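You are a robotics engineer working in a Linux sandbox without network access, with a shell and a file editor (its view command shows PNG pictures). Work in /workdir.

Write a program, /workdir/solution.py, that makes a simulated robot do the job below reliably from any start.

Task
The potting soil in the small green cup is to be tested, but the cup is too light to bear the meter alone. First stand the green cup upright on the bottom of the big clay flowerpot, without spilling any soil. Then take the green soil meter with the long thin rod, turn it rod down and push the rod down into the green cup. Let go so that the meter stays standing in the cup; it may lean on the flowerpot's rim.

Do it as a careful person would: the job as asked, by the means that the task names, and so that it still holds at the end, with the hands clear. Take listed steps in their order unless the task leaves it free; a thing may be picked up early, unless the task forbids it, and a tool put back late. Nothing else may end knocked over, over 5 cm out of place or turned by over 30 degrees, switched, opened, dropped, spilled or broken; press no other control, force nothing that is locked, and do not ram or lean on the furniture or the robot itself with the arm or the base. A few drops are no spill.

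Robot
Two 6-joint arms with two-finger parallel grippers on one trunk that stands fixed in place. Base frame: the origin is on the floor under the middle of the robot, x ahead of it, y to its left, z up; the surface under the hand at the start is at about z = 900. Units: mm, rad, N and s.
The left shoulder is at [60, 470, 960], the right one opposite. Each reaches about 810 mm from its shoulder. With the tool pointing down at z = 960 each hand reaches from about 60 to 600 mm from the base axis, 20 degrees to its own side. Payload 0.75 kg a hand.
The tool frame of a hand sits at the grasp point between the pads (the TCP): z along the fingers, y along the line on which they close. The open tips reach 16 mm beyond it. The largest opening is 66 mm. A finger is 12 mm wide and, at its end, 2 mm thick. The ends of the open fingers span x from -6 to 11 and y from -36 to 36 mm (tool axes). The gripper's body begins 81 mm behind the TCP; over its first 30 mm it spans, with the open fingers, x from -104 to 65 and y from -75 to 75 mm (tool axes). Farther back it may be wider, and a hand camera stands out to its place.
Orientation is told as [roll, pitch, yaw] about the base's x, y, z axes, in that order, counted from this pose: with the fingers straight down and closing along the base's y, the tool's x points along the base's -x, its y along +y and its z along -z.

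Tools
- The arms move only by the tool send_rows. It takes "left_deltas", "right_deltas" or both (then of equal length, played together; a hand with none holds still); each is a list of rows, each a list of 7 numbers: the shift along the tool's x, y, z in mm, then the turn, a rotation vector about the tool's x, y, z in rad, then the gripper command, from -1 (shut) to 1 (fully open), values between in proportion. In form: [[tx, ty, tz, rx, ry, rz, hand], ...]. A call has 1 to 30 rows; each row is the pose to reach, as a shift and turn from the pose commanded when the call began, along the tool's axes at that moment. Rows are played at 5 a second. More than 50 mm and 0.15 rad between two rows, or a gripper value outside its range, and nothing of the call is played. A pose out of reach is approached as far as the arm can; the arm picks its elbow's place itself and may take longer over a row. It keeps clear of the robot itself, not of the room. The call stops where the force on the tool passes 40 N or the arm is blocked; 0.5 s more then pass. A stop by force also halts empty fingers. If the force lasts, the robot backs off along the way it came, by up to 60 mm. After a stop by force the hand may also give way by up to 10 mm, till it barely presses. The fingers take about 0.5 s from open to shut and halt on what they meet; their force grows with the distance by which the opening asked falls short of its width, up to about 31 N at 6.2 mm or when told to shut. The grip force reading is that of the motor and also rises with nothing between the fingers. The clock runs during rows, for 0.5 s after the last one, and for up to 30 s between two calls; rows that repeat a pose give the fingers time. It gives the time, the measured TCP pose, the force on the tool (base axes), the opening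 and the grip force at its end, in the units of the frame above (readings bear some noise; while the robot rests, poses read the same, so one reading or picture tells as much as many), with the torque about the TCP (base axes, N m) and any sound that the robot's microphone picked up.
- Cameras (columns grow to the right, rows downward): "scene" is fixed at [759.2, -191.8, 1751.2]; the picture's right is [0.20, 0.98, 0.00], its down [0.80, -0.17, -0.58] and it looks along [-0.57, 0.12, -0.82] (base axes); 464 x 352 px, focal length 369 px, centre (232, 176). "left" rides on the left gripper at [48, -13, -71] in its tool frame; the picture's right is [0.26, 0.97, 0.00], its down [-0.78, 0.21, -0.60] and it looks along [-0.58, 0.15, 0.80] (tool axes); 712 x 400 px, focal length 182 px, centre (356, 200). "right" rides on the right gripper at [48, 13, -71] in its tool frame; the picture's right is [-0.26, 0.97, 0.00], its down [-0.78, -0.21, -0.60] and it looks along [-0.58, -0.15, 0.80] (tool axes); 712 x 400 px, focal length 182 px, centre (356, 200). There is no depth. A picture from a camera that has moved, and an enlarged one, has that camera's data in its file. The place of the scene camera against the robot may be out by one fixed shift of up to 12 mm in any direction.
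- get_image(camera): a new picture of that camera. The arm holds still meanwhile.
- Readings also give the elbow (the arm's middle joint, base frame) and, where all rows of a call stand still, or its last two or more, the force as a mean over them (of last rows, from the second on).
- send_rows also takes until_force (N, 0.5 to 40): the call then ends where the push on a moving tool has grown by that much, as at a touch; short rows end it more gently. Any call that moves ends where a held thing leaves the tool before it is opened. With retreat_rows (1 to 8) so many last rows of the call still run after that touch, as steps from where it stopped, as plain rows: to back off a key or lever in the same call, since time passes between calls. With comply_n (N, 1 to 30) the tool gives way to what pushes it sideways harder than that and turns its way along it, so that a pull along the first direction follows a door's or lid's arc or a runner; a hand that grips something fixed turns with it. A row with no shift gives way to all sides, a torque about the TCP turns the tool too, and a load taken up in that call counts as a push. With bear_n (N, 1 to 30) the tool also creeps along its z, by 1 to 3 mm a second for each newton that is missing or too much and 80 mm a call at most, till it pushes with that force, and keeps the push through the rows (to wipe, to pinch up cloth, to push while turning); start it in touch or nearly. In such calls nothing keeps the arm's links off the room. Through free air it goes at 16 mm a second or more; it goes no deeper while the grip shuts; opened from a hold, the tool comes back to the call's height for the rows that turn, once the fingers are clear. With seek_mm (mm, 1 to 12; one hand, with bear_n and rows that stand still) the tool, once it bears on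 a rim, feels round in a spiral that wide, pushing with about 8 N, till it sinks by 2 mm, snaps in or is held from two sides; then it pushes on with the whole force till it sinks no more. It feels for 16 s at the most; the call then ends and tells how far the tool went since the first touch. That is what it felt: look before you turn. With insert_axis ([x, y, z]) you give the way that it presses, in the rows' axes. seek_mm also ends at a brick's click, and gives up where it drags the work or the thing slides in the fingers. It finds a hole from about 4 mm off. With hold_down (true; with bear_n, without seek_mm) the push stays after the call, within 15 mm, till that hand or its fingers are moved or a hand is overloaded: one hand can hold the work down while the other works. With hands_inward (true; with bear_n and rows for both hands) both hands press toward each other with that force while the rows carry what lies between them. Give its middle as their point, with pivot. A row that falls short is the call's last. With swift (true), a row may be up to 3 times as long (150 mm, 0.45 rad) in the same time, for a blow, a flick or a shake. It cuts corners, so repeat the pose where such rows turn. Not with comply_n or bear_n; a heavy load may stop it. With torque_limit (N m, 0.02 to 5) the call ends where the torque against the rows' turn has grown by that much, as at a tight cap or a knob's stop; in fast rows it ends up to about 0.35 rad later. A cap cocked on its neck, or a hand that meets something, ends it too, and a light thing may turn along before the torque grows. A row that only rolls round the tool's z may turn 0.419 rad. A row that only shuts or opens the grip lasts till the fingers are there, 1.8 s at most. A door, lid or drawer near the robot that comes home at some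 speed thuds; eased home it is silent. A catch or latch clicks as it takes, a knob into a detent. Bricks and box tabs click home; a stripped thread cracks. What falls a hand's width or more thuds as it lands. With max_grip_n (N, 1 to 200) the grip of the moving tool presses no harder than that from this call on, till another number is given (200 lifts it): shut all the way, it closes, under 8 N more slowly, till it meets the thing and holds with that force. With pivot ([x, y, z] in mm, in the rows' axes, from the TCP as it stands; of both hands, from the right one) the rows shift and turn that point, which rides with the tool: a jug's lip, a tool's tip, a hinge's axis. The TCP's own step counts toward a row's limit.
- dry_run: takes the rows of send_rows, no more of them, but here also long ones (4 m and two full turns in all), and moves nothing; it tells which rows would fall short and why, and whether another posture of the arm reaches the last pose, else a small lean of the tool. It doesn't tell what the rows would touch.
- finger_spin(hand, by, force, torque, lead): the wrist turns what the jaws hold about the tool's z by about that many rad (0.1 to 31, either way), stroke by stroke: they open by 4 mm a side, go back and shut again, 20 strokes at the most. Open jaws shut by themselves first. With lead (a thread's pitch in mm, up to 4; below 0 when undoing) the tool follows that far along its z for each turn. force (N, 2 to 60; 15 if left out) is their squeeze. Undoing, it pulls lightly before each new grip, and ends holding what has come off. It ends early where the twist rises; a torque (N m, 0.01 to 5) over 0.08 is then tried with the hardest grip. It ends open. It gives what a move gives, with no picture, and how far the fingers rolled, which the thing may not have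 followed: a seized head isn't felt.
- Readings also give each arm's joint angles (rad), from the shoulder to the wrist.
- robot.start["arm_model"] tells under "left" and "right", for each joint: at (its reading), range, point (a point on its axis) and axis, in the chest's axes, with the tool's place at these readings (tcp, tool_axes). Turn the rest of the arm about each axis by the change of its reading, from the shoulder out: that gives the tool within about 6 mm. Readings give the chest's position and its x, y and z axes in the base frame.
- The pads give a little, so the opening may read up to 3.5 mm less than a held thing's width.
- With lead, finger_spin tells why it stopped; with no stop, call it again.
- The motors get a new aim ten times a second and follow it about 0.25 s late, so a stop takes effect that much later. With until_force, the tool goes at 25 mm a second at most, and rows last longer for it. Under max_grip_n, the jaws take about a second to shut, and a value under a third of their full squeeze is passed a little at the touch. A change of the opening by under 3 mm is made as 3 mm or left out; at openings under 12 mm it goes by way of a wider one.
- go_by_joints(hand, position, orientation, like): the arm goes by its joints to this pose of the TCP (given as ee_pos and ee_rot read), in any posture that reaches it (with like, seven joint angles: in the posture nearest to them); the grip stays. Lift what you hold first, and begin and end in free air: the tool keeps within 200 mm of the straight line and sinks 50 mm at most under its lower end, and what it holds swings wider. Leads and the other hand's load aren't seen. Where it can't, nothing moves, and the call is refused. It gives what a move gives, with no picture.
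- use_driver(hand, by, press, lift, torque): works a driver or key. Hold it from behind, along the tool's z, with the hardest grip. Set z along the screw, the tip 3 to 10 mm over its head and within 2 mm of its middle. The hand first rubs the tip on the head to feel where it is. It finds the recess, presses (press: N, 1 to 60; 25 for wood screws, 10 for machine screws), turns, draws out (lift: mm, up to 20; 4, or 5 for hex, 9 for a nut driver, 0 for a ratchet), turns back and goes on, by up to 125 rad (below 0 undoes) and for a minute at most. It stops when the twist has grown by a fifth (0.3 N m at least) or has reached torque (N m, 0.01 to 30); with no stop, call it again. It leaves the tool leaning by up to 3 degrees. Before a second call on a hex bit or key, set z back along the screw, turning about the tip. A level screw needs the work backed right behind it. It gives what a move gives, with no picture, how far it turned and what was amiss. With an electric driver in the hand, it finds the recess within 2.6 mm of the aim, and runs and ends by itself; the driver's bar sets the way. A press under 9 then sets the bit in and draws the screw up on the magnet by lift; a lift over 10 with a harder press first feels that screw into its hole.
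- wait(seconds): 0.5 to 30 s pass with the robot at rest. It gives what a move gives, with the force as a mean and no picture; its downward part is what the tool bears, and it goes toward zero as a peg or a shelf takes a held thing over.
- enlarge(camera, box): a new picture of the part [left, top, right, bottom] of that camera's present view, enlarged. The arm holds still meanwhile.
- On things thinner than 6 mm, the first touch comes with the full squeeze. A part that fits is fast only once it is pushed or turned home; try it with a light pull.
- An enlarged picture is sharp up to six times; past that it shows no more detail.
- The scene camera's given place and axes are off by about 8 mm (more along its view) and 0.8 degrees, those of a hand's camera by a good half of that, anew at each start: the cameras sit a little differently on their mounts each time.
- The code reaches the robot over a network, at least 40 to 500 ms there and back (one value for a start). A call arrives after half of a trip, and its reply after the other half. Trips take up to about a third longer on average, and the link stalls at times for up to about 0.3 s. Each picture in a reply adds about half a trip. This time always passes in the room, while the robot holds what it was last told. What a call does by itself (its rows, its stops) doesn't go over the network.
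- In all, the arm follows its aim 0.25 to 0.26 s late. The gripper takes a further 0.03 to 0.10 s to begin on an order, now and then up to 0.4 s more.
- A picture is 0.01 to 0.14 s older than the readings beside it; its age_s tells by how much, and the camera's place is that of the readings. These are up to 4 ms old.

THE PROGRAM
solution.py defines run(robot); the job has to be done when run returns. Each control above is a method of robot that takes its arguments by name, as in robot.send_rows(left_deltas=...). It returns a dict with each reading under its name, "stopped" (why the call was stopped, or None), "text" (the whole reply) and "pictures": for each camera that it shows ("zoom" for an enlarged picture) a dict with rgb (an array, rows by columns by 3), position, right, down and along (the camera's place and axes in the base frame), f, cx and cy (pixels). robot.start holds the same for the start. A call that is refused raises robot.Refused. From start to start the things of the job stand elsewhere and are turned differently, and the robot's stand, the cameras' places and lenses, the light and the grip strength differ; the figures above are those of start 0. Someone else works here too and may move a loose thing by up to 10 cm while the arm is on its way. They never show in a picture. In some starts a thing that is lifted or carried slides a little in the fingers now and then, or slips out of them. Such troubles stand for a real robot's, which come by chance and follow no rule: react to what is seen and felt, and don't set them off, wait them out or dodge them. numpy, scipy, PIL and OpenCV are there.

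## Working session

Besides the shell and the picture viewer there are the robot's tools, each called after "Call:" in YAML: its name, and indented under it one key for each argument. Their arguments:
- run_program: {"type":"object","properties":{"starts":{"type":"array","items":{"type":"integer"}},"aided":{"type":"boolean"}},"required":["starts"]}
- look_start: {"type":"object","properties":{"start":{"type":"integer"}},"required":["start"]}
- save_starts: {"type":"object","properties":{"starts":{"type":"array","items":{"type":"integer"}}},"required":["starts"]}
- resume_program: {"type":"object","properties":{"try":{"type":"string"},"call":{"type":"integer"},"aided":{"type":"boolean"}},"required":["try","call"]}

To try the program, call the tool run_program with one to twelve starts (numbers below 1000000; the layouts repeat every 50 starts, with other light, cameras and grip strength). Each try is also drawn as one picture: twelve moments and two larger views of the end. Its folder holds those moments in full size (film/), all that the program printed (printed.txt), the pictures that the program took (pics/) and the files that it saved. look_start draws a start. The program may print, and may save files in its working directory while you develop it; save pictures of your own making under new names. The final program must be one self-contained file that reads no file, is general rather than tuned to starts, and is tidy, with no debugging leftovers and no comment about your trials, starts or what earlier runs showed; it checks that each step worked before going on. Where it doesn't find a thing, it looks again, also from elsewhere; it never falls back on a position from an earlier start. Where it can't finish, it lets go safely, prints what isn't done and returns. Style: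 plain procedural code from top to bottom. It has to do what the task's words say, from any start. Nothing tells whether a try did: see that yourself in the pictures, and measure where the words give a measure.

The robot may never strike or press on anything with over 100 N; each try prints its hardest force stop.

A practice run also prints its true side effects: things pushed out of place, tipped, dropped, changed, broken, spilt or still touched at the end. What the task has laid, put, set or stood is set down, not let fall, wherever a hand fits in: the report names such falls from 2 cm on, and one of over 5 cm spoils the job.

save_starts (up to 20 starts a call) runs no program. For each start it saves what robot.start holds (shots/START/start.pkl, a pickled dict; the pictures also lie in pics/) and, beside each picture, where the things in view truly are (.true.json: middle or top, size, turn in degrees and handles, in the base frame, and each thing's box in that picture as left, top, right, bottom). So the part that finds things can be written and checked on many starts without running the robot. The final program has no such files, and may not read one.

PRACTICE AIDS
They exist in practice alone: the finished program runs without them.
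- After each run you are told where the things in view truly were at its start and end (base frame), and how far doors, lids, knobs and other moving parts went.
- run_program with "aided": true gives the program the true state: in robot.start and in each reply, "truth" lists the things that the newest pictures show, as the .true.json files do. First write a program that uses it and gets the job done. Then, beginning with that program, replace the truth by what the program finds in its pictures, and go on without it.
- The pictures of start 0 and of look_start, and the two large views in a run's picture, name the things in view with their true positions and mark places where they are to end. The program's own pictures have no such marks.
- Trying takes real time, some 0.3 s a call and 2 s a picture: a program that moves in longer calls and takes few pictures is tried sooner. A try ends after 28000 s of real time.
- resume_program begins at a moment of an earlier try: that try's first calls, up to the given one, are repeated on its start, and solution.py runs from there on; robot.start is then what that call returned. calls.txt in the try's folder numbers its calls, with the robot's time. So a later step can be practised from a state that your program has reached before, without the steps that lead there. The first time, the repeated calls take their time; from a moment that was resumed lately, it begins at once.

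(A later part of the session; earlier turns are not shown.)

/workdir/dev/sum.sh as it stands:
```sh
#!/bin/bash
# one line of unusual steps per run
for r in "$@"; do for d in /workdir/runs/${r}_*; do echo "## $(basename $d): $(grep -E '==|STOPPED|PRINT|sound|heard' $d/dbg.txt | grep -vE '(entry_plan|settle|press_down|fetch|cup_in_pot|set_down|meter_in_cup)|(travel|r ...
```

Call:
run_program:
  starts: [50,151,252,353,454,555,656,757,858,959,1065,1188]
  aided: true

```text
start 50: the program ran to its end; ended at 116 s after 79 calls; force stops 0; side effects: none; picture: runs/015_start50/film.png
truly, at the start (base frame, mm): soil cup middle [277.0, 301.0, 943.0], turned 93.0 degrees; soil moisture meter middle [388.0, -206.0, 911.0], turned -39.0 degrees; soil cup top [277.0, 301.0, 904.0], turned 93.0 degrees; orange half middle [570.0, 200.0, 918.0], turned -90.0 degrees; vacuum jar lid middle [616.0, 641.0, 1011.0], turned to 0.0 degrees (shut 0.0, open 100.0); coffee mill crank middle [640.0, -518.0, 1109.0], turned to -0.0 degrees (shut 0.0, open 360.0); lever citrus press middle [690.0, 380.0, 1077.0], turned -90.0 degrees; clay plant pot middle [350.0, 60.0, 970.0], turned -90.0 degrees; vacuum storage jar middle [626.0, 640.0, 951.0], turned -90.0 degrees; orange half middle [570.0, 115.0, 918.0], turned -90.0 degrees; lemon half middle [660.0, 200.0, 914.0], turned -90.0 degrees; coffee mill drawer middle [615.0, -460.0, 931.0], slid to 0.0 (shut 0.0, open 75.0); hand coffee mill middle [640.0, -460.0, 986.0], turned -90.0 degrees; washed lettuce heart middle [618.0, -639.0, 921.0], turned -90.0 degrees; lemon half middle [660.0, 115.0, 914.0], turned -90.0 degrees; orange half middle [570.0, 30.0, 918.0], turned -90.0 degrees
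truly, at the end (base frame, mm): soil cup middle [351.0, 52.0, 951.0], turned 145.0 degrees; clay pot top [350.0, 60.0, 908.0], turned -90.0 degrees; soil moisture meter middle [358.0, 14.0, 1016.0], turned 100.0 degrees; soil cup top [351.0, 52.0, 912.0], turned 145.0 degrees; coffee mill crank middle [640.0, -518.0, 1109.0], turned to -0.0 degrees (shut 0.0, open 360.0); coffee mill drawer middle [615.0, -460.0, 931.0], slid to 0.0 (shut 0.0, open 75.0); vacuum jar lid middle [616.0, 641.0, 1011.0], turned to 0.0 degrees (shut 0.0, open 100.0); hand coffee mill middle [640.0, -460.0, 986.0], turned -90.0 degrees; sponge middle [500.0, -750.0, 916.0]; washed lettuce heart middle [618.0, -639.0, 921.0], turned -90.0 degrees; vacuum storage jar middle [626.0, 640.0, 951.0], turned -90.0 degrees
truly, parts that move: vacuum jar lid turns from 0 (shut) to 100 (open) degrees: 0 at the start, 0 to 0 on the way, 0 at the end; coffee mill crank turns from 0 (shut) to 360 (open) degrees: -0 at the start, -0 to -0 on the way, -0 at the end; coffee mill drawer slides from 0 (shut) to 75 (open) mm: 0 at the start, 0 to 0 on the way, 0 at the end; citrus press ram slides from 0 (shut) to 90 (open) mm: 0 at the start, 0 to 0 on the way, 0 at the end; nut cracker ram slides from 0 (shut) to 47 (open) mm: 0.1 at the start, 0.1 to 0.1 on the way, 0.1 at the end; nut cracker lever turns from 0 (shut) to 90 (open) degrees: 0.1 at the start, 0.1 to 0.1 on the way, 0.1 at the end; vacuum pump knob slides from 0 (shut) to 30 (open) mm: -0 at the start, -0 to -0 on the way, -0 at the end
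Done: the cup stands in the flowerpot, and the meter stands in the cup

start 151: the program ran to its end; ended at 110 s after 79 calls; force stops 0; side effects: none; picture: runs/015_start151/film.png
truly, at the start (base frame, mm): soil cup middle [349.0, 240.0, 943.0], turned -39.0 degrees; soil moisture meter middle [376.0, -182.0, 911.0], turned 62.0 degrees; soil cup top [349.0, 240.0, 904.0], turned -39.0 degrees; clay plant pot middle [337.0, 86.0, 970.0], turned 175.0 degrees; orange half middle [570.0, 30.0, 918.0], turned -90.0 degrees; orange half middle [570.0, 200.0, 918.0], turned -90.0 degrees; orange half middle [570.0, 115.0, 918.0], turned -90.0 degrees; citrus press ram middle [700.0, 380.0, 1191.0], slid to 0.0 (shut 0.0, open 90.0); lemon half middle [660.0, 200.0, 914.0], turned -90.0 degrees; lemon half middle [660.0, 115.0, 914.0], turned -90.0 degrees; nut cracker ram middle [700.0, -180.0, 1035.0], slid to 0.1 (shut 0.0, open 47.0); lever nut cracker middle [650.0, -180.0, 985.0], turned -90.0 degrees; lever citrus press middle [690.0, 380.0, 1077.0], turned -90.0 degrees; citrus press lever middle [698.0, 344.0, 1359.0], turned to 0.0 degrees (shut 0.0, open 95.0)
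truly, at the end (base frame, mm): soil cup middle [337.0, 78.0, 951.0], turned -47.0 degrees; clay pot top [337.0, 86.0, 908.0], turned 175.0 degrees; soil moisture meter middle [345.0, 48.0, 1011.0], turned 106.0 degrees; soil cup top [337.0, 78.0, 912.0], turned -47.0 degrees; coffee mill crank middle [640.0, -518.0, 1109.0], turned to -0.0 degrees (shut 0.0, open 360.0); vacuum release key middle [605.0, 600.0, 1017.0], slid to -0.0 (shut 0.0, open 3.0); vacuum pump knob middle [620.0, 640.0, 1077.0], slid to -0.0 (shut 0.0, open 30.0); vacuum jar lid middle [616.0, 641.0, 1011.0], turned to 0.0 degrees (shut 0.0, open 100.0); coffee mill drawer middle [615.0, -460.0, 931.0], slid to 0.0 (shut 0.0, open 75.0); hand coffee mill middle [640.0, -460.0, 986.0], turned -90.0 degrees; citrus press ram middle [700.0, 380.0, 1191.0], slid to 0.0 (shut 0.0, open 90.0); sponge middle [500.0, -750.0, 916.0]; washed lettuce heart middle [618.0, -639.0, 921.0], turned -90.0 degrees; vacuum storage jar middle [626.0, 640.0, 951.0], turned -90.0 degrees; clay plant pot middle [337.0, 86.0, 970.0], turned 175.0 degrees
truly, parts that move: citrus press ram slides from 0 (shut) to 90 (open) mm: 0 at the start, 0 to 0 on the way, 0 at the end; nut cracker ram slides from 0 (shut) to 47 (open) mm: 0.1 at the start, 0.1 to 0.1 on the way, 0.1 at the end; citrus press lever turns from 0 (shut) to 95 (open) degrees: 0 at the start, 0 to 0 on the way, 0 at the end; coffee mill crank turns from 0 (shut) to 360 (open) degrees: -0 at the start, -0 to -0 on the way, -0 at the end; coffee mill drawer slides from 0 (shut) to 75 (open) mm: 0 at the start, 0 to 0 on the way, 0 at the end; baking unit top drawer slides from 0 (shut) to 405 (open) mm: 0 at the start, 0 to 0 on the way, 0 at the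 end; vacuum release key slides from 0 (shut) to 3 (open) mm: -0 at the start, -0 to -0 on the way, -0 at the end; vacuum pump knob slides from 0 (shut) to 30 (open) mm: -0 at the start, -0 to -0 on the way, -0 at the end
Done: the cup stands in the flowerpot, and the meter stands in the cup

start 252: the program ran to its end; ended at 132 s after 82 calls; force stops 0; side effects: none; picture: runs/015_start252/film.png
truly, at the start (base frame, mm): soil cup middle [393.0, 255.0, 943.0], turned 77.0 degrees; soil moisture meter middle [321.0, -183.0, 911.0], turned -31.0 degrees; soil cup top [393.0, 255.0, 904.0], turned 77.0 degrees; clay plant pot middle [350.0, 110.0, 970.0], turned -90.0 degrees; orange half middle [570.0, 250.0, 918.0], turned -90.0 degrees; orange half middle [570.0, 165.0, 918.0], turned -90.0 degrees; orange half middle [570.0, 80.0, 918.0], turned -90.0 degrees; lemon half middle [660.0, 250.0, 914.0], turned -90.0 degrees; lemon half middle [660.0, 165.0, 914.0], turned -90.0 degrees; nut cracker ram middle [700.0, -130.0, 1035.0], slid to 0.1 (shut 0.0, open 47.0); lever nut cracker middle [650.0, -130.0, 985.0], turned -90.0 degrees; nut cracker lever middle [694.0, -160.0, 1152.0], turned to 0.1 degrees (shut 0.0, open 90.0)
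truly, at the end (base frame, mm): soil cup middle [350.0, 101.0, 951.0], turned 84.0 degrees; clay pot top [350.0, 110.0, 908.0], turned -90.0 degrees; soil moisture meter middle [359.0, 63.0, 1016.0], turned 99.0 degrees; soil cup top [350.0, 101.0, 912.0], turned 84.0 degrees; coffee mill crank middle [640.0, -468.0, 1109.0], turned to -0.0 degrees (shut 0.0, open 360.0); vacuum release key middle [605.0, 650.0, 1017.0], slid to -0.0 (shut 0.0, open 3.0); sponge middle [500.0, -700.0, 916.0]; coffee mill drawer middle [615.0, -410.0, 931.0], slid to 0.0 (shut 0.0, open 75.0); vacuum pump knob middle [620.0, 690.0, 1077.0], slid to -0.0 (shut 0.0, open 30.0); hand coffee mill middle [640.0, -410.0, 986.0], turned -90.0 degrees; clay plant pot middle [350.0, 110.0, 970.0], turned -90.0 degrees; washed lettuce heart middle [618.0, -589.0, 921.0], turned -90.0 degrees; vacuum jar lid middle [616.0, 691.0, 1011.0], turned to 0.0 degrees (shut 0.0, open 100.0)
truly, parts that move: nut cracker ram slides from 0 (shut) to 47 (open) mm: 0.1 at the start, 0.1 to 0.1 on the way, 0.1 at the end; nut cracker lever turns from 0 (shut) to 90 (open) degrees: 0.1 at the start, 0.1 to 0.1 on the way, 0.1 at the end; coffee mill drawer slides from 0 (shut) to 75 (open) mm: 0 at the start, 0 to 0 on the way, 0 at the end; vacuum release key slides from 0 (shut) to 3 (open) mm: -0 at the start, -0 to -0 on the way, -0 at the end; vacuum pump knob slides from 0 (shut) to 30 (open) mm: -0 at the start, -0 to -0 on the way, -0 at the end; vacuum jar lid turns from 0 (shut) to 100 (open) degrees: 0 at the start, 0 to 0 on the way, 0 at the end; coffee mill crank turns from 0 (shut) to 360 (open) degrees: -0 at the start, -0 to -0 on the way, -0 at the end; citrus press ram slides from 0 (shut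) to 90 (open) mm: 0 at the start, 0 to 0 on the way, 0 at the end
Done: the cup stands in the flowerpot, and the meter stands in the cup

start 353: the program ran to its end; ended at 135 s after 78 calls; force stops 0; side effects: none; picture: runs/015_start353/film.png
truly, at the start (base frame, mm): soil cup middle [416.0, 331.0, 943.0], turned 163.0 degrees; soil moisture meter middle [375.0, -110.0, 911.0], turned 131.0 degrees; clay plant pot middle [350.0, 110.0, 970.0], turned -90.0 degrees; orange half middle [570.0, 250.0, 918.0], turned -90.0 degrees; coffee mill crank middle [640.0, -468.0, 1109.0], turned to -0.0 degrees (shut 0.0, open 360.0); orange half middle [570.0, 165.0, 918.0], turned -90.0 degrees; orange half middle [570.0, 80.0, 918.0], turned -90.0 degrees; sponge middle [500.0, -700.0, 916.0]; coffee mill drawer middle [615.0, -410.0, 931.0], slid to 0.0 (shut 0.0, open 75.0); hand coffee mill middle [640.0, -410.0, 986.0], turned -90.0 degrees; lemon half middle [660.0, 250.0, 914.0], turned -90.0 degrees; washed lettuce heart middle [618.0, -589.0, 921.0], turned -90.0 degrees; citrus press ram middle [700.0, 430.0, 1191.0], slid to 0.0 (shut 0.0, open 90.0); lemon half middle [660.0, 165.0, 914.0], turned -90.0 degrees
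truly, at the end (base frame, mm): soil cup middle [350.0, 102.0, 951.0], turned 54.0 degrees; clay pot top [350.0, 110.0, 908.0], turned -90.0 degrees; soil moisture meter middle [357.0, 64.0, 1016.0], turned 98.0 degrees; soil cup top [350.0, 102.0, 912.0], turned 54.0 degrees; coffee mill crank middle [640.0, -468.0, 1109.0], turned to -0.0 degrees (shut 0.0, open 360.0); vacuum release key middle [605.0, 650.0, 1017.0], slid to -0.0 (shut 0.0, open 3.0); sponge middle [500.0, -700.0, 916.0]; vacuum pump knob middle [620.0, 690.0, 1077.0], slid to -0.0 (shut 0.0, open 30.0); coffee mill drawer middle [615.0, -410.0, 931.0], slid to 0.0 (shut 0.0, open 75.0); hand coffee mill middle [640.0, -410.0, 986.0], turned -90.0 degrees; clay plant pot middle [350.0, 110.0, 970.0], turned -90.0 degrees; vacuum jar lid middle [616.0, 691.0, 1011.0], turned to 0.0 degrees (shut 0.0, open 100.0); washed lettuce heart middle [618.0, -589.0, 921.0], turned -90.0 degrees; orange half middle [570.0, 250.0, 918.0], turned -90.0 degrees
truly, parts that move: coffee mill crank turns from 0 (shut) to 360 (open) degrees: -0 at the start, -0 to -0 on the way, -0 at the end; coffee mill drawer slides from 0 (shut) to 75 (open) mm: 0 at the start, 0 to 0 on the way, 0 at the end; citrus press ram slides from 0 (shut) to 90 (open) mm: 0 at the start, 0 to 0 on the way, 0 at the end; baking unit top drawer slides from 0 (shut) to 405 (open) mm: 0 at the start, 0 to 0 on the way, 0 at the end; vacuum release key slides from 0 (shut) to 3 (open) mm: -0 at the start, -0 to -0 on the way, -0 at the end; vacuum pump knob slides from 0 (shut) to 30 (open) mm: -0 at the start, -0 to -0 on the way, -0 at the end; nut cracker ram slides from 0 (shut) to 47 (open) mm: 0.1 at the start, 0.1 to 0.1 on the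 way, 0.1 at the end; vacuum jar lid turns from 0 (shut) to 100 (open) degrees: 0 at the start, 0 to 0 on the way, 0 at the end
Done: the cup stands in the flowerpot, and the meter stands in the cup

start 454: the program ran to its end; ended at 165 s after 99 calls; force stops 0; side effects: none; picture: runs/015_start454/film.png
truly, at the start (base frame, mm): soil cup middle [366.0, 249.0, 943.0], turned -8.0 degrees; clay pot top [350.0, 10.0, 908.0], turned -90.0 degrees; soil moisture meter middle [357.0, -192.0, 911.0], turned 159.0 degrees; soil cup top [366.0, 249.0, 904.0], turned -8.0 degrees; clay plant pot middle [350.0, 10.0, 970.0], turned -90.0 degrees; orange half middle [570.0, 150.0, 918.0], turned -90.0 degrees; orange half middle [570.0, -20.0, 918.0], turned -90.0 degrees; orange half middle [570.0, 65.0, 918.0], turned -90.0 degrees; lemon half middle [660.0, 150.0, 914.0], turned -90.0 degrees; lemon half middle [660.0, 65.0, 914.0], turned -90.0 degrees
truly, at the end (base frame, mm): soil cup middle [354.0, 3.0, 951.0], turned 17.0 degrees; clay pot top [350.0, 10.0, 908.0], turned -90.0 degrees; soil moisture meter middle [362.0, -32.0, 1016.0], turned 93.0 degrees; soil cup top [354.0, 3.0, 912.0], turned 17.0 degrees; coffee mill crank middle [640.0, -568.0, 1109.0], turned to -0.0 degrees (shut 0.0, open 360.0); coffee mill drawer middle [615.0, -510.0, 931.0], slid to 0.0 (shut 0.0, open 75.0); hand coffee mill middle [640.0, -510.0, 986.0], turned -90.0 degrees; washed lettuce heart middle [618.0, -689.0, 921.0], turned -90.0 degrees; nut cracker lever middle [694.0, -260.0, 1152.0], turned to 0.1 degrees (shut 0.0, open 90.0)
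truly, parts that move: coffee mill crank turns from 0 (shut) to 360 (open) degrees: -0 at the start, -0 to -0 on the way, -0 at the end; coffee mill drawer slides from 0 (shut) to 75 (open) mm: 0 at the start, 0 to 0 on the way, 0 at the end; nut cracker lever turns from 0 (shut) to 90 (open) degrees: 0.1 at the start, 0.1 to 0.1 on the way, 0.1 at the end; vacuum jar lid turns from 0 (shut) to 100 (open) degrees: 0 at the start, 0 to 0 on the way, 0 at the end; citrus press lever turns from 0 (shut) to 95 (open) degrees: 0 at the start, 0 to 0 on the way, 0 at the end; citrus press ram slides from 0 (shut) to 90 (open) mm: 0 at the start, 0 to 0 on the way, 0 at the end; vacuum release key slides from 0 (shut) to 3 (open) mm: -0 at the start, -0 to -0 on the way, -0 at the end; vacuum pump knob slides from 0 (shut) to 30 (open) mm: -0 at the start, -0 to -0 on the way, -0 at the end
Done: the cup stands in the flowerpot, and the meter stands in the cup

start 555: the program ran to its end; ended at 143 s after 84 calls; force stops 0; side effects: none; picture: runs/015_start555/film.png
truly, at the start (base frame, mm): soil cup middle [466.0, 198.0, 943.0], turned -10.0 degrees; clay pot top [400.0, 60.0, 908.0], turned -90.0 degrees; soil moisture meter middle [399.0, -200.0, 911.0], turned 6.0 degrees; clay plant pot middle [400.0, 60.0, 970.0], turned -90.0 degrees; orange half middle [620.0, 200.0, 918.0], turned -90.0 degrees; orange half middle [620.0, 115.0, 918.0], turned -90.0 degrees; orange half middle [620.0, 30.0, 918.0], turned -90.0 degrees
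truly, at the end (base frame, mm): soil cup middle [403.0, 52.0, 951.0], turned -20.0 degrees; clay pot top [400.0, 60.0, 908.0], turned -90.0 degrees; soil moisture meter middle [414.0, 14.0, 1016.0], turned 99.0 degrees; soil cup top [403.0, 52.0, 912.0], turned -20.0 degrees; coffee mill crank middle [690.0, -518.0, 1109.0], turned to -0.0 degrees (shut 0.0, open 360.0); coffee mill drawer middle [665.0, -460.0, 931.0], slid to 0.0 (shut 0.0, open 75.0); vacuum jar lid middle [666.0, 641.0, 1011.0], turned to 0.0 degrees (shut 0.0, open 100.0); hand coffee mill middle [690.0, -460.0, 986.0], turned -90.0 degrees; sponge middle [550.0, -750.0, 916.0]
truly, parts that move: baking unit top drawer slides from 0 (shut) to 405 (open) mm: 0 at the start, 0 to 0 on the way, 0 at the end; coffee mill drawer slides from 0 (shut) to 75 (open) mm: 0 at the start, 0 to 0 on the way, 0 at the end; nut cracker ram slides from 0 (shut) to 47 (open) mm: 0.1 at the start, 0.1 to 0.1 on the way, 0.1 at the end; vacuum jar lid turns from 0 (shut) to 100 (open) degrees: 0 at the start, 0 to 0 on the way, 0 at the end; nut cracker lever turns from 0 (shut) to 90 (open) degrees: 0.1 at the start, 0.1 to 0.1 on the way, 0.1 at the end; coffee mill crank turns from 0 (shut) to 360 (open) degrees: -0 at the start, -0 to -0 on the way, -0 at the end; vacuum pump knob slides from 0 (shut) to 30 (open) mm: -0 at the start, -0 to -0 on the way, -0 at the end; vacuum release key slides from 0 (shut) to 3 (open) mm: -0 at the start, -0 to -0 on the way, -0 at the end
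Done: the cup stands in the flowerpot, and the meter stands in the cup

start 656: the program ran to its end; ended at 107 s after 76 calls; force stops 0; side effects: none; picture: runs/015_start656/film.png
truly, at the start (base frame, mm): soil cup middle [283.0, 172.0, 943.0], turned -45.0 degrees; soil moisture meter middle [333.0, -227.0, 911.0], turned 140.0 degrees; soil cup top [283.0, 172.0, 904.0], turned -45.0 degrees; clay plant pot middle [405.0, -5.0, 970.0], turned -78.0 degrees; orange half middle [570.0, 150.0, 918.0], turned -90.0 degrees; orange half middle [570.0, 65.0, 918.0], turned -90.0 degrees; orange half middle [570.0, -20.0, 918.0], turned -90.0 degrees; lemon half middle [660.0, 150.0, 914.0], turned -90.0 degrees; lemon half middle [660.0, 65.0, 914.0], turned -90.0 degrees
truly, at the end (base frame, mm): soil cup middle [412.0, -11.0, 951.0], turned 12.0 degrees; clay pot top [405.0, -5.0, 908.0], turned -79.0 degrees; soil moisture meter middle [413.0, -50.0, 1017.0], turned 90.0 degrees; soil cup top [412.0, -11.0, 912.0], turned 12.0 degrees; coffee mill crank middle [640.0, -568.0, 1109.0], turned to -0.0 degrees (shut 0.0, open 360.0); coffee mill drawer middle [615.0, -510.0, 931.0], slid to 0.0 (shut 0.0, open 75.0); hand coffee mill middle [640.0, -510.0, 986.0], turned -90.0 degrees; washed lettuce heart middle [618.0, -689.0, 921.0], turned -90.0 degrees
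truly, parts that move: coffee mill crank turns from 0 (shut) to 360 (open) degrees: -0 at the start, -0 to -0 on the way, -0 at the end; coffee mill drawer slides from 0 (shut) to 75 (open) mm: 0 at the start, 0 to 0 on the way, 0 at the end; nut cracker lever turns from 0 (shut) to 90 (open) degrees: 0.1 at the start, 0.1 to 0.1 on the way, 0.1 at the end; nut cracker ram slides from 0 (shut) to 47 (open) mm: 0.1 at the start, 0.1 to 0.1 on the way, 0.1 at the end; vacuum pump knob slides from 0 (shut) to 30 (open) mm: -0 at the start, -0 to -0 on the way, -0 at the end; vacuum jar lid turns from 0 (shut) to 100 (open) degrees: 0 at the start, 0 to 0 on the way, 0 at the end; citrus press ram slides from 0 (shut) to 90 (open) mm: 0 at the start, 0 to 0 on the way, 0 at the end
Done: the cup stands in the flowerpot, and the meter stands in the cup

start 757: the program ran to its end; ended at 99 s after 74 calls; force stops 1, the hardest at 40 N; side effects: none; picture: runs/015_start757/film.png
truly, at the start (base frame, mm): soil cup middle [289.0, 226.0, 943.0], turned -162.0 degrees; soil moisture meter middle [450.0, -287.0, 911.0], turned -84.0 degrees; soil cup top [289.0, 226.0, 904.0], turned -162.0 degrees; clay plant pot middle [412.0, -18.0, 970.0], turned -177.0 degrees; orange half middle [570.0, 150.0, 918.0], turned -90.0 degrees; orange half middle [570.0, -20.0, 918.0], turned -90.0 degrees; orange half middle [570.0, 65.0, 918.0], turned -90.0 degrees; lemon half middle [660.0, 150.0, 914.0], turned -90.0 degrees; citrus press ram middle [700.0, 330.0, 1191.0], slid to 0.0 (shut 0.0, open 90.0); lemon half middle [660.0, 65.0, 914.0], turned -90.0 degrees
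truly, at the end (base frame, mm): soil cup middle [419.0, -19.0, 951.0], turned -62.0 degrees; clay pot top [412.0, -17.0, 908.0], turned -176.0 degrees; soil moisture meter middle [428.0, -51.0, 1010.0], turned 105.0 degrees; soil cup top [419.0, -19.0, 912.0], turned -62.0 degrees; coffee mill crank middle [640.0, -568.0, 1109.0], turned to -0.0 degrees (shut 0.0, open 360.0); coffee mill drawer middle [615.0, -510.0, 931.0], slid to 0.0 (shut 0.0, open 75.0); hand coffee mill middle [640.0, -510.0, 986.0], turned -90.0 degrees
truly, parts that move: citrus press ram slides from 0 (shut) to 90 (open) mm: 0 at the start, 0 to 0 on the way, 0 at the end; coffee mill drawer slides from 0 (shut) to 75 (open) mm: 0 at the start, 0 to 0 on the way, 0 at the end; nut cracker lever turns from 0 (shut) to 90 (open) degrees: 0.1 at the start, 0.1 to 0.1 on the way, 0.1 at the end; vacuum pump knob slides from 0 (shut) to 30 (open) mm: -0 at the start, -0 to -0 on the way, -0 at the end; vacuum release key slides from 0 (shut) to 3 (open) mm: -0 at the start, -0 to -0 on the way, -0 at the end; nut cracker ram slides from 0 (shut) to 47 (open) mm: 0.1 at the start, 0.1 to 0.1 on the way, 0.1 at the end; coffee mill crank turns from 0 (shut) to 360 (open) degrees: -0 at the start, -0 to -0 on the way, -0 at the end; vacuum jar lid turns from 0 (shut) to 100 (open) degrees: 0 at the start, 0 to 0 on the way, 0 at the end
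Done: the cup stands in the flowerpot, and the meter stands in the cup

start 858: the program ran to its end; ended at 102 s after 71 calls; force stops 0; side effects: none; picture: runs/015_start858/film.png
truly, at the start (base frame, mm): soil cup middle [415.0, 225.0, 943.0], turned -161.0 degrees; clay pot top [333.0, 40.0, 908.0], turned 92.0 degrees; soil moisture meter middle [366.0, -236.0, 911.0], turned -102.0 degrees; clay plant pot middle [333.0, 40.0, 970.0], turned 92.0 degrees; orange half middle [570.0, 200.0, 918.0], turned -90.0 degrees; orange half middle [570.0, 115.0, 918.0], turned -90.0 degrees; orange half middle [570.0, 30.0, 918.0], turned -90.0 degrees; lemon half middle [660.0, 200.0, 914.0], turned -90.0 degrees; lemon half middle [660.0, 115.0, 914.0], turned -90.0 degrees; lever citrus press middle [690.0, 380.0, 1077.0], turned -90.0 degrees; nut cracker ram middle [700.0, -180.0, 1035.0], slid to 0.1 (shut 0.0, open 47.0); lever nut cracker middle [650.0, -180.0, 985.0], turned -90.0 degrees; nut cracker lever middle [694.0, -210.0, 1152.0], turned to 0.1 degrees (shut 0.0, open 90.0)
truly, at the end (base frame, mm): soil cup middle [335.0, 32.0, 951.0], turned 139.0 degrees; clay pot top [334.0, 40.0, 908.0], turned 91.0 degrees; soil moisture meter middle [340.0, -3.0, 1016.0], turned 103.0 degrees; soil cup top [335.0, 32.0, 912.0], turned 139.0 degrees; coffee mill crank middle [640.0, -518.0, 1109.0], turned to -0.0 degrees (shut 0.0, open 360.0); vacuum release key middle [605.0, 600.0, 1017.0], slid to -0.0 (shut 0.0, open 3.0); vacuum pump knob middle [620.0, 640.0, 1077.0], slid to -0.0 (shut 0.0, open 30.0); coffee mill drawer middle [615.0, -460.0, 931.0], slid to 0.0 (shut 0.0, open 75.0); vacuum jar lid middle [616.0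, 641.0, 1011.0], turned to 0.0 degrees (shut 0.0, open 100.0); hand coffee mill middle [640.0, -460.0, 986.0], turned -90.0 degrees; sponge middle [500.0, -750.0, 916.0]; washed lettuce heart middle [618.0, -639.0, 921.0], turned -90.0 degrees; vacuum storage jar middle [626.0, 640.0, 951.0], turned -90.0 degrees
truly, parts that move: nut cracker ram slides from 0 (shut) to 47 (open) mm: 0.1 at the start, 0.1 to 0.1 on the way, 0.1 at the end; nut cracker lever turns from 0 (shut) to 90 (open) degrees: 0.1 at the start, 0.1 to 0.1 on the way, 0.1 at the end; coffee mill drawer slides from 0 (shut) to 75 (open) mm: 0 at the start, 0 to 0 on the way, 0 at the end; citrus press lever turns from 0 (shut) to 95 (open) degrees: 0 at the start, 0 to 0 on the way, 0 at the end; vacuum release key slides from 0 (shut) to 3 (open) mm: -0 at the start, -0 to -0 on the way, -0 at the end; citrus press ram slides from 0 (shut) to 90 (open) mm: 0 at the start, 0 to 0 on the way, 0 at the end; coffee mill crank turns from 0 (shut) to 360 (open) degrees: -0 at the start, -0 to -0 on the way, -0 at the end; vacuum pump knob slides from 0 (shut) to 30 (open) mm: -0 at the start, -0 to -0 on the way, -0 at the end
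Done: the cup stands in the flowerpot, and the meter stands in the cup

start 959: the program ran to its end; ended at 99 s after 70 calls; force stops 0; side effects: none; picture: runs/015_start959/film.png
truly, at the start (base frame, mm): soil cup middle [423.0, 276.0, 943.0], turned 33.0 degrees; clay pot top [382.0, 111.0, 908.0], turned 0.0 degrees; soil moisture meter middle [360.0, -113.0, 911.0], turned 75.0 degrees; soil cup top [423.0, 276.0, 904.0], turned 33.0 degrees; clay plant pot middle [382.0, 111.0, 970.0], turned 0.0 degrees; orange half middle [570.0, 80.0, 918.0], turned -90.0 degrees; orange half middle [570.0, 250.0, 918.0], turned -90.0 degrees; orange half middle [570.0, 165.0, 918.0], turned -90.0 degrees; nut cracker ram middle [700.0, -130.0, 1035.0], slid to 0.1 (shut 0.0, open 47.0); lever nut cracker middle [650.0, -130.0, 985.0], turned -90.0 degrees; nut cracker lever middle [694.0, -160.0, 1152.0], turned to 0.1 degrees (shut 0.0, open 90.0)
truly, at the end (base frame, mm): soil cup middle [384.0, 104.0, 951.0], turned -21.0 degrees; clay pot top [382.0, 111.0, 908.0], turned 0.0 degrees; soil moisture meter middle [391.0, 73.0, 1012.0], turned 108.0 degrees; soil cup top [384.0, 104.0, 912.0], turned -21.0 degrees; coffee mill crank middle [640.0, -468.0, 1109.0], turned to -0.0 degrees (shut 0.0, open 360.0); vacuum release key middle [605.0, 650.0, 1017.0], slid to -0.0 (shut 0.0, open 3.0); sponge middle [500.0, -700.0, 916.0]; coffee mill drawer middle [615.0, -410.0, 931.0], slid to 0.0 (shut 0.0, open 75.0); hand coffee mill middle [640.0, -410.0, 986.0], turned -90.0 degrees; vacuum jar lid middle [616.0, 691.0, 1011.0], turned to 0.0 degrees (shut 0.0, open 100.0); clay plant pot middle [382.0, 111.0, 970.0], turned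 0.0 degrees; washed lettuce heart middle [618.0, -589.0, 921.0], turned -90.0 degrees; orange half middle [570.0, 250.0, 918.0], turned -90.0 degrees; vacuum storage jar middle [626.0, 690.0, 951.0], turned -90.0 degrees
truly, parts that move: nut cracker ram slides from 0 (shut) to 47 (open) mm: 0.1 at the start, 0.1 to 0.1 on the way, 0.1 at the end; nut cracker lever turns from 0 (shut) to 90 (open) degrees: 0.1 at the start, 0.1 to 0.1 on the way, 0.1 at the end; coffee mill drawer slides from 0 (shut) to 75 (open) mm: 0 at the start, 0 to 0 on the way, 0 at the end; vacuum release key slides from 0 (shut) to 3 (open) mm: -0 at the start, -0 to -0 on the way, -0 at the end; coffee mill crank turns from 0 (shut) to 360 (open) degrees: -0 at the start, -0 to -0 on the way, -0 at the end; vacuum jar lid turns from 0 (shut) to 100 (open) degrees: 0 at the start, 0 to 0 on the way, 0 at the end; vacuum pump knob slides from 0 (shut) to 30 (open) mm: -0 at the start, -0 to -0 on the way, -0 at the end; citrus press ram slides from 0 (shut) to 90 (open) mm: 0 at the start, 0 to 0 on the way, 0 at the end
Done: the cup stands in the flowerpot, and the meter stands in the cup

start 1065: the program ran to its end; ended at 234 s after 132 calls; force stops 0; side effects: none; picture: runs/015_start1065/film.png
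truly, at the start (base frame, mm): soil cup middle [317.0, 216.0, 943.0], turned 107.0 degrees; soil moisture meter middle [412.0, -271.0, 911.0], turned -105.0 degrees; soil cup top [317.0, 216.0, 904.0], turned 107.0 degrees; clay plant pot middle [460.0, -30.0, 970.0], turned -25.0 degrees; orange half middle [620.0, 150.0, 918.0], turned -90.0 degrees; orange half middle [620.0, 65.0, 918.0], turned -90.0 degrees; orange half middle [620.0, -20.0, 918.0], turned -90.0 degrees; lemon half middle [710.0, 150.0, 914.0], turned -90.0 degrees; lemon half middle [710.0, 65.0, 914.0], turned -90.0 degrees
truly, at the end (base frame, mm): soil cup middle [455.0, -29.0, 951.0], turned 103.0 degrees; clay pot top [461.0, -28.0, 908.0], turned -26.0 degrees; soil moisture meter middle [427.0, -45.0, 1011.0], turned 26.0 degrees; soil cup top [455.0, -29.0, 912.0], turned 103.0 degrees; coffee mill crank middle [690.0, -568.0, 1109.0], turned to -0.0 degrees (shut 0.0, open 360.0); coffee mill drawer middle [665.0, -510.0, 931.0], slid to 0.0 (shut 0.0, open 75.0); hand coffee mill middle [690.0, -510.0, 986.0], turned -90.0 degrees
truly, parts that move: vacuum jar lid turns from 0 (shut) to 100 (open) degrees: 0 at the start, 0 to 0 on the way, 0 at the end; coffee mill crank turns from 0 (shut) to 360 (open) degrees: -0 at the start, -0 to -0 on the way, -0 at the end; coffee mill drawer slides from 0 (shut) to 75 (open) mm: 0 at the start, 0 to 0 on the way, 0 at the end; baking unit top drawer slides from 0 (shut) to 405 (open) mm: 0 at the start, 0 to 0 on the way, 0 at the end; vacuum release key slides from 0 (shut) to 3 (open) mm: -0 at the start, -0 to -0 on the way, -0 at the end; nut cracker lever turns from 0 (shut) to 90 (open) degrees: 0.1 at the start, 0.1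 to 0.1 on the way, 0.1 at the end; nut cracker ram slides from 0 (shut) to 47 (open) mm: 0.1 at the start, 0.1 to 0.1 on the way, 0.1 at the end; vacuum pump knob slides from 0 (shut) to 30 (open) mm: -0 at the start, -0 to -0 on the way, -0 at the end
Done: the cup stands in the flowerpot, and the meter stands in the cup

start 1188: the program ran to its end; ended at 111 s after 75 calls; force stops 0; side effects: none; picture: runs/015_start1188/film.png
truly, at the start (base frame, mm): soil cup middle [368.0, 236.0, 943.0], turned 150.0 degrees; soil moisture meter middle [366.0, -221.0, 911.0], turned -176.0 degrees; soil cup top [368.0, 236.0, 904.0], turned 150.0 degrees; clay plant pot middle [376.0, -27.0, 970.0], turned -51.0 degrees; orange half middle [570.0, 150.0, 918.0], turned -90.0 degrees; orange half middle [570.0, 65.0, 918.0], turned -90.0 degrees; orange half middle [570.0, -20.0, 918.0], turned -90.0 degrees; lemon half middle [660.0, 150.0, 914.0], turned -90.0 degrees; lemon half middle [660.0, 65.0, 914.0], turned -90.0 degrees; nut cracker ram middle [700.0, -230.0, 1035.0], slid to 0.1 (shut 0.0, open 47.0); lever nut cracker middle [650.0, -230.0, 985.0], turned -90.0 degrees
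truly, at the end (base frame, mm): soil cup middle [380.0, -34.0, 951.0], turned 117.0 degrees; clay pot top [376.0, -27.0, 908.0], turned -51.0 degrees; soil moisture meter middle [384.0, -71.0, 1016.0], turned 101.0 degrees; soil cup top [380.0, -34.0, 912.0], turned 117.0 degrees; coffee mill crank middle [640.0, -568.0, 1109.0], turned to -0.0 degrees (shut 0.0, open 360.0); coffee mill drawer middle [615.0, -510.0, 931.0], slid to 0.0 (shut 0.0, open 75.0); hand coffee mill middle [640.0, -510.0, 986.0], turned -90.0 degrees; washed lettuce heart middle [618.0, -689.0, 921.0], turned -90.0 degrees; nut cracker lever middle [694.0, -260.0, 1152.0], turned to 0.1 degrees (shut 0.0, open 90.0); sponge middle [500.0, -800.0, 916.0]
truly, parts that move: nut cracker ram slides from 0 (shut) to 47 (open) mm: 0.1 at the start, 0.1 to 0.1 on the way, 0.1 at the end; coffee mill drawer slides from 0 (shut) to 75 (open) mm: 0 at the start, 0 to 0 on the way, 0 at the end; nut cracker lever turns from 0 (shut) to 90 (open) degrees: 0.1 at the start, 0.1 to 0.1 on the way, 0.1 at the end; vacuum jar lid turns from 0 (shut) to 100 (open) degrees: 0 at the start, 0 to 0 on the way, 0 at the end; vacuum pump knob slides from 0 (shut) to 30 (open) mm: -0 at the start, -0 to -0 on the way, -0 at the end; citrus press ram slides from 0 (shut) to 90 (open) mm: 0 at the start, 0 to 0 on the way, 0 at the end; coffee mill crank turns from 0 (shut) to 360 (open) degrees: -0 at the start, -0 to -0 on the way, -0 at the end
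Done: the cup stands in the flowerpot, and the meter stands in the cup
```

```bash
cd /workdir && sed -i 's/PRINT|sound|heard/PRINT Not|sound|heard/' dev/sum.sh && dev/sum.sh 015 | cut -c1-420 | sed 's/ tip \[[^]]*\]//g'; grep -B12 -A6 STOPPED runs/015_start757/dbg.txt | cut -c1-220
```

```text
## 015_start1065: 27 lay_aside left cup right:None;55 stand_cup right:True;64 pick right meter:False;88 lift right meter:False;88 pick right meter:False;129 stand_meter right:True;
     [ 419.   -51.2 1008.5] tilt 20.1 true [426.0, -45.0, 1011.0] t116 |  [456.  -31.8 951.5] tilt 0.0 true [455.0, -29.0, 951.0] t0
## 015_start1188: 30 stand_cup left:True;73 stand_meter right:True;
     [ 377.2  -64.9 1019.1] tilt 24.1 true [385.0, -71.0, 1016.0] t112 |  [376.3 -30.5 951.5] tilt 0.0 true [380.0, -34.0, 951.0] t0
## 015_start151: 29 stand_cup left:True;37 pick right meter:False;77 stand_meter right:True;
     [ 351.3   46.8 1011.7] tilt 22.8 true [345.0, 46.0, 1012.0] t115 |  [339.3  81.5 951.1] tilt 0.1 true [337.0, 77.0, 951.0] t0
## 015_start252: 29 stand_cup left:True;38 pick right meter:False;80 stand_meter right:True;
     [ 359.5   67.6 1015.9] tilt 20.5 true [359.0, 63.0, 1016.0] t111 |  [351.5 107.  951.4] tilt 0.3 true [350.0, 101.0, 951.0] t0
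## 015_start353: 28 stand_cup left:True;36 pick right meter:False;76 stand_meter right:True;
     [ 355.5   66.5 1015.4] tilt 20.7 true [357.0, 64.0, 1016.0] t111 |  [346.5 105.8 951.3] tilt 0.1 true [350.0, 102.0, 951.0] t0
## 015_start454: 17] STOPPED stopped in row 9 (left hand): the held thing left the tool;20 lift left cup:False;20 pick left cup:False;47 stand_cup left:True;57 pick right meter:False;97 stand_meter right:True;
     [ 357.   -24.7 1015.2] tilt 22.0 true [362.0, -32.0, 1016.0] t112 |  [350.3  12.6 951.5] tilt 0.0 true [354.0, 3.0, 951.0] t0
## 015_start50: 30 stand_cup left:True;39 pick right meter:False;77 stand_meter right:True;
     [ 355.8   19.2 1017.2] tilt 21.0 true [358.0, 14.0, 1016.0] t111 |  [349.5  57.2 951. ] tilt 0.1 true [351.0, 52.0, 951.0] t0
## 015_start555: 29 stand_cup left:True;38 pick right meter:False;82 stand_meter right:True;
     [ 409.3   16.7 1016.7] tilt 21.4 true [414.0, 13.0, 1016.0] t112 |  [399.8  56.2 951.8] tilt 0.2 true [404.0, 53.0, 951.0] t0
## 015_start656: 30 stand_cup left:True;74 stand_meter right:True;
     [ 407.6  -46.1 1018.3] tilt 24.6 true [413.0, -50.0, 1017.0] t114 |  [406.   -9.3 951.4] tilt 0.0 true [412.0, -11.0, 951.0] t0
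## 015_start757: 30] STOPPED stopped in row 5 (left hand): the force on the tool passed its limit at 40 N ;30 rise left:False;31 stand_cup left:True;72 stand_meter right:True;
     [ 427.7  -53.1 1014.3] tilt 25.1 true [429.0, -53.0, 1012.0] t115 |  [416.8 -18.4 951.5] tilt 0.0 true [419.0, -20.0, 951.0] t0
## 015_start858: 29 stand_cup left:True;69 stand_meter right:True;
     [ 339.6   -4.5 1016. ] tilt 20.7 true [341.0, -4.0, 1016.0] t111 |  [335.6  32.9 951.2] tilt 0.2 true [335.0, 32.0, 951.0] t0
## 015_start959: 29 stand_cup left:True;68 stand_meter right:True;
     [ 388.7   69.2 1012.7] tilt 23.2 true [391.0, 72.0, 1012.0] t114 |  [382.7 103.7 952.4] tilt 0.5 true [384.0, 103.0, 951.0] t0
[23 t29] == entry_plan left cup -> margin 3.2
[24]   at l [ 395.1    2.  1000.4] F [ 7.5 -8.5  7. ] w 2.4 q [-52  32  17  -6  98 -93]
   [25] left in_fingers ok cup [416.8 -26.5 965.4] tilt 0.9 true [418.0, -23.0, 966.0] t2 inhand [ -0.2 -30.3  79.9] ax [  0.4  -3.7 -57.2] depth 15.8 err [ 2.8 -2.3 -3.7] [ 5.  -2.4 -0.9]
   [25] left track ok pot [411.3 -19.7 969.9] tilt 0.1 true [412.0, -18.0, 970.0] t0 err [ 1.7 -1.5 -4.2] [ 4.4 -2.  -1. ]
[25 t32] == entry_plan left cup -> margin 2.6
[26]   at l [394.4   0.9 988.4] F [ 3.  -4.3  6. ] w 2.6 q [-53  31  17  -4  98 -94]
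   [27] left in_fingers ok cup [416.4 -26.7 953. ] tilt 0.4 true [419.0, -24.0, 954.0] t1 inhand [ -0.6 -30.1  79.9] ax [  0.7  -3.8 -57.2] depth 15.8 err [ 1.7 -1.5 -4.2] [ 4.4 -2.  -1. ]
   [27] left track ok pot [412.  -18.8 969.9] tilt 0.1 true [412.0, -18.0, 970.0] t0 err [ 0.8 -2.1 -4.8] [ 3.9 -2.3 -0.7]
[27 t34] == lower left cup -> True
[28]   at l [393.1  -0.3 984.3] F [ 15.4 -21.4  16.2] w 2.6 q [-53  31  18  -4  97 -94]
[28 t35] == press_down left cup -> -1.434609310688984
[29]   fingers 10.0 [393.8  -1.1 982.8] F [ 8.7 -9.6  8. ] w 9.2 q [-53  31  18  -4  97 -94]
   [30] STOPPED stopped in row 5 (left hand): the force on the tool passed its limit at 40 N (the readings are from after the stop); the commanded pose is now the measured one
[30]   at l [389.9  -1.1 985.6] F [-19.1  23.4 -10.4] w 8.8 q [-52  32  20  -8  96 -94]
[30 t38] == rise left -> False
   [31] left track ok pot [411.8 -18.3 969.9] tilt 0.1 true [412.0, -17.0, 970.0] t0 err [ 1.  -2.8 -5.7] [ 4.1 -2.5 -0.5]
   [31] left track ok cup [413.5 -24.8 949.2] tilt 0.3 true [417.0, -23.0, 951.0] t0 err [ 0.4 -0.8 -5.5] [ 3.9 -2.3 -0.3]
[31 t38] == cup_in_pot  -> True
[31 t38] == stand_cup left -> True
```

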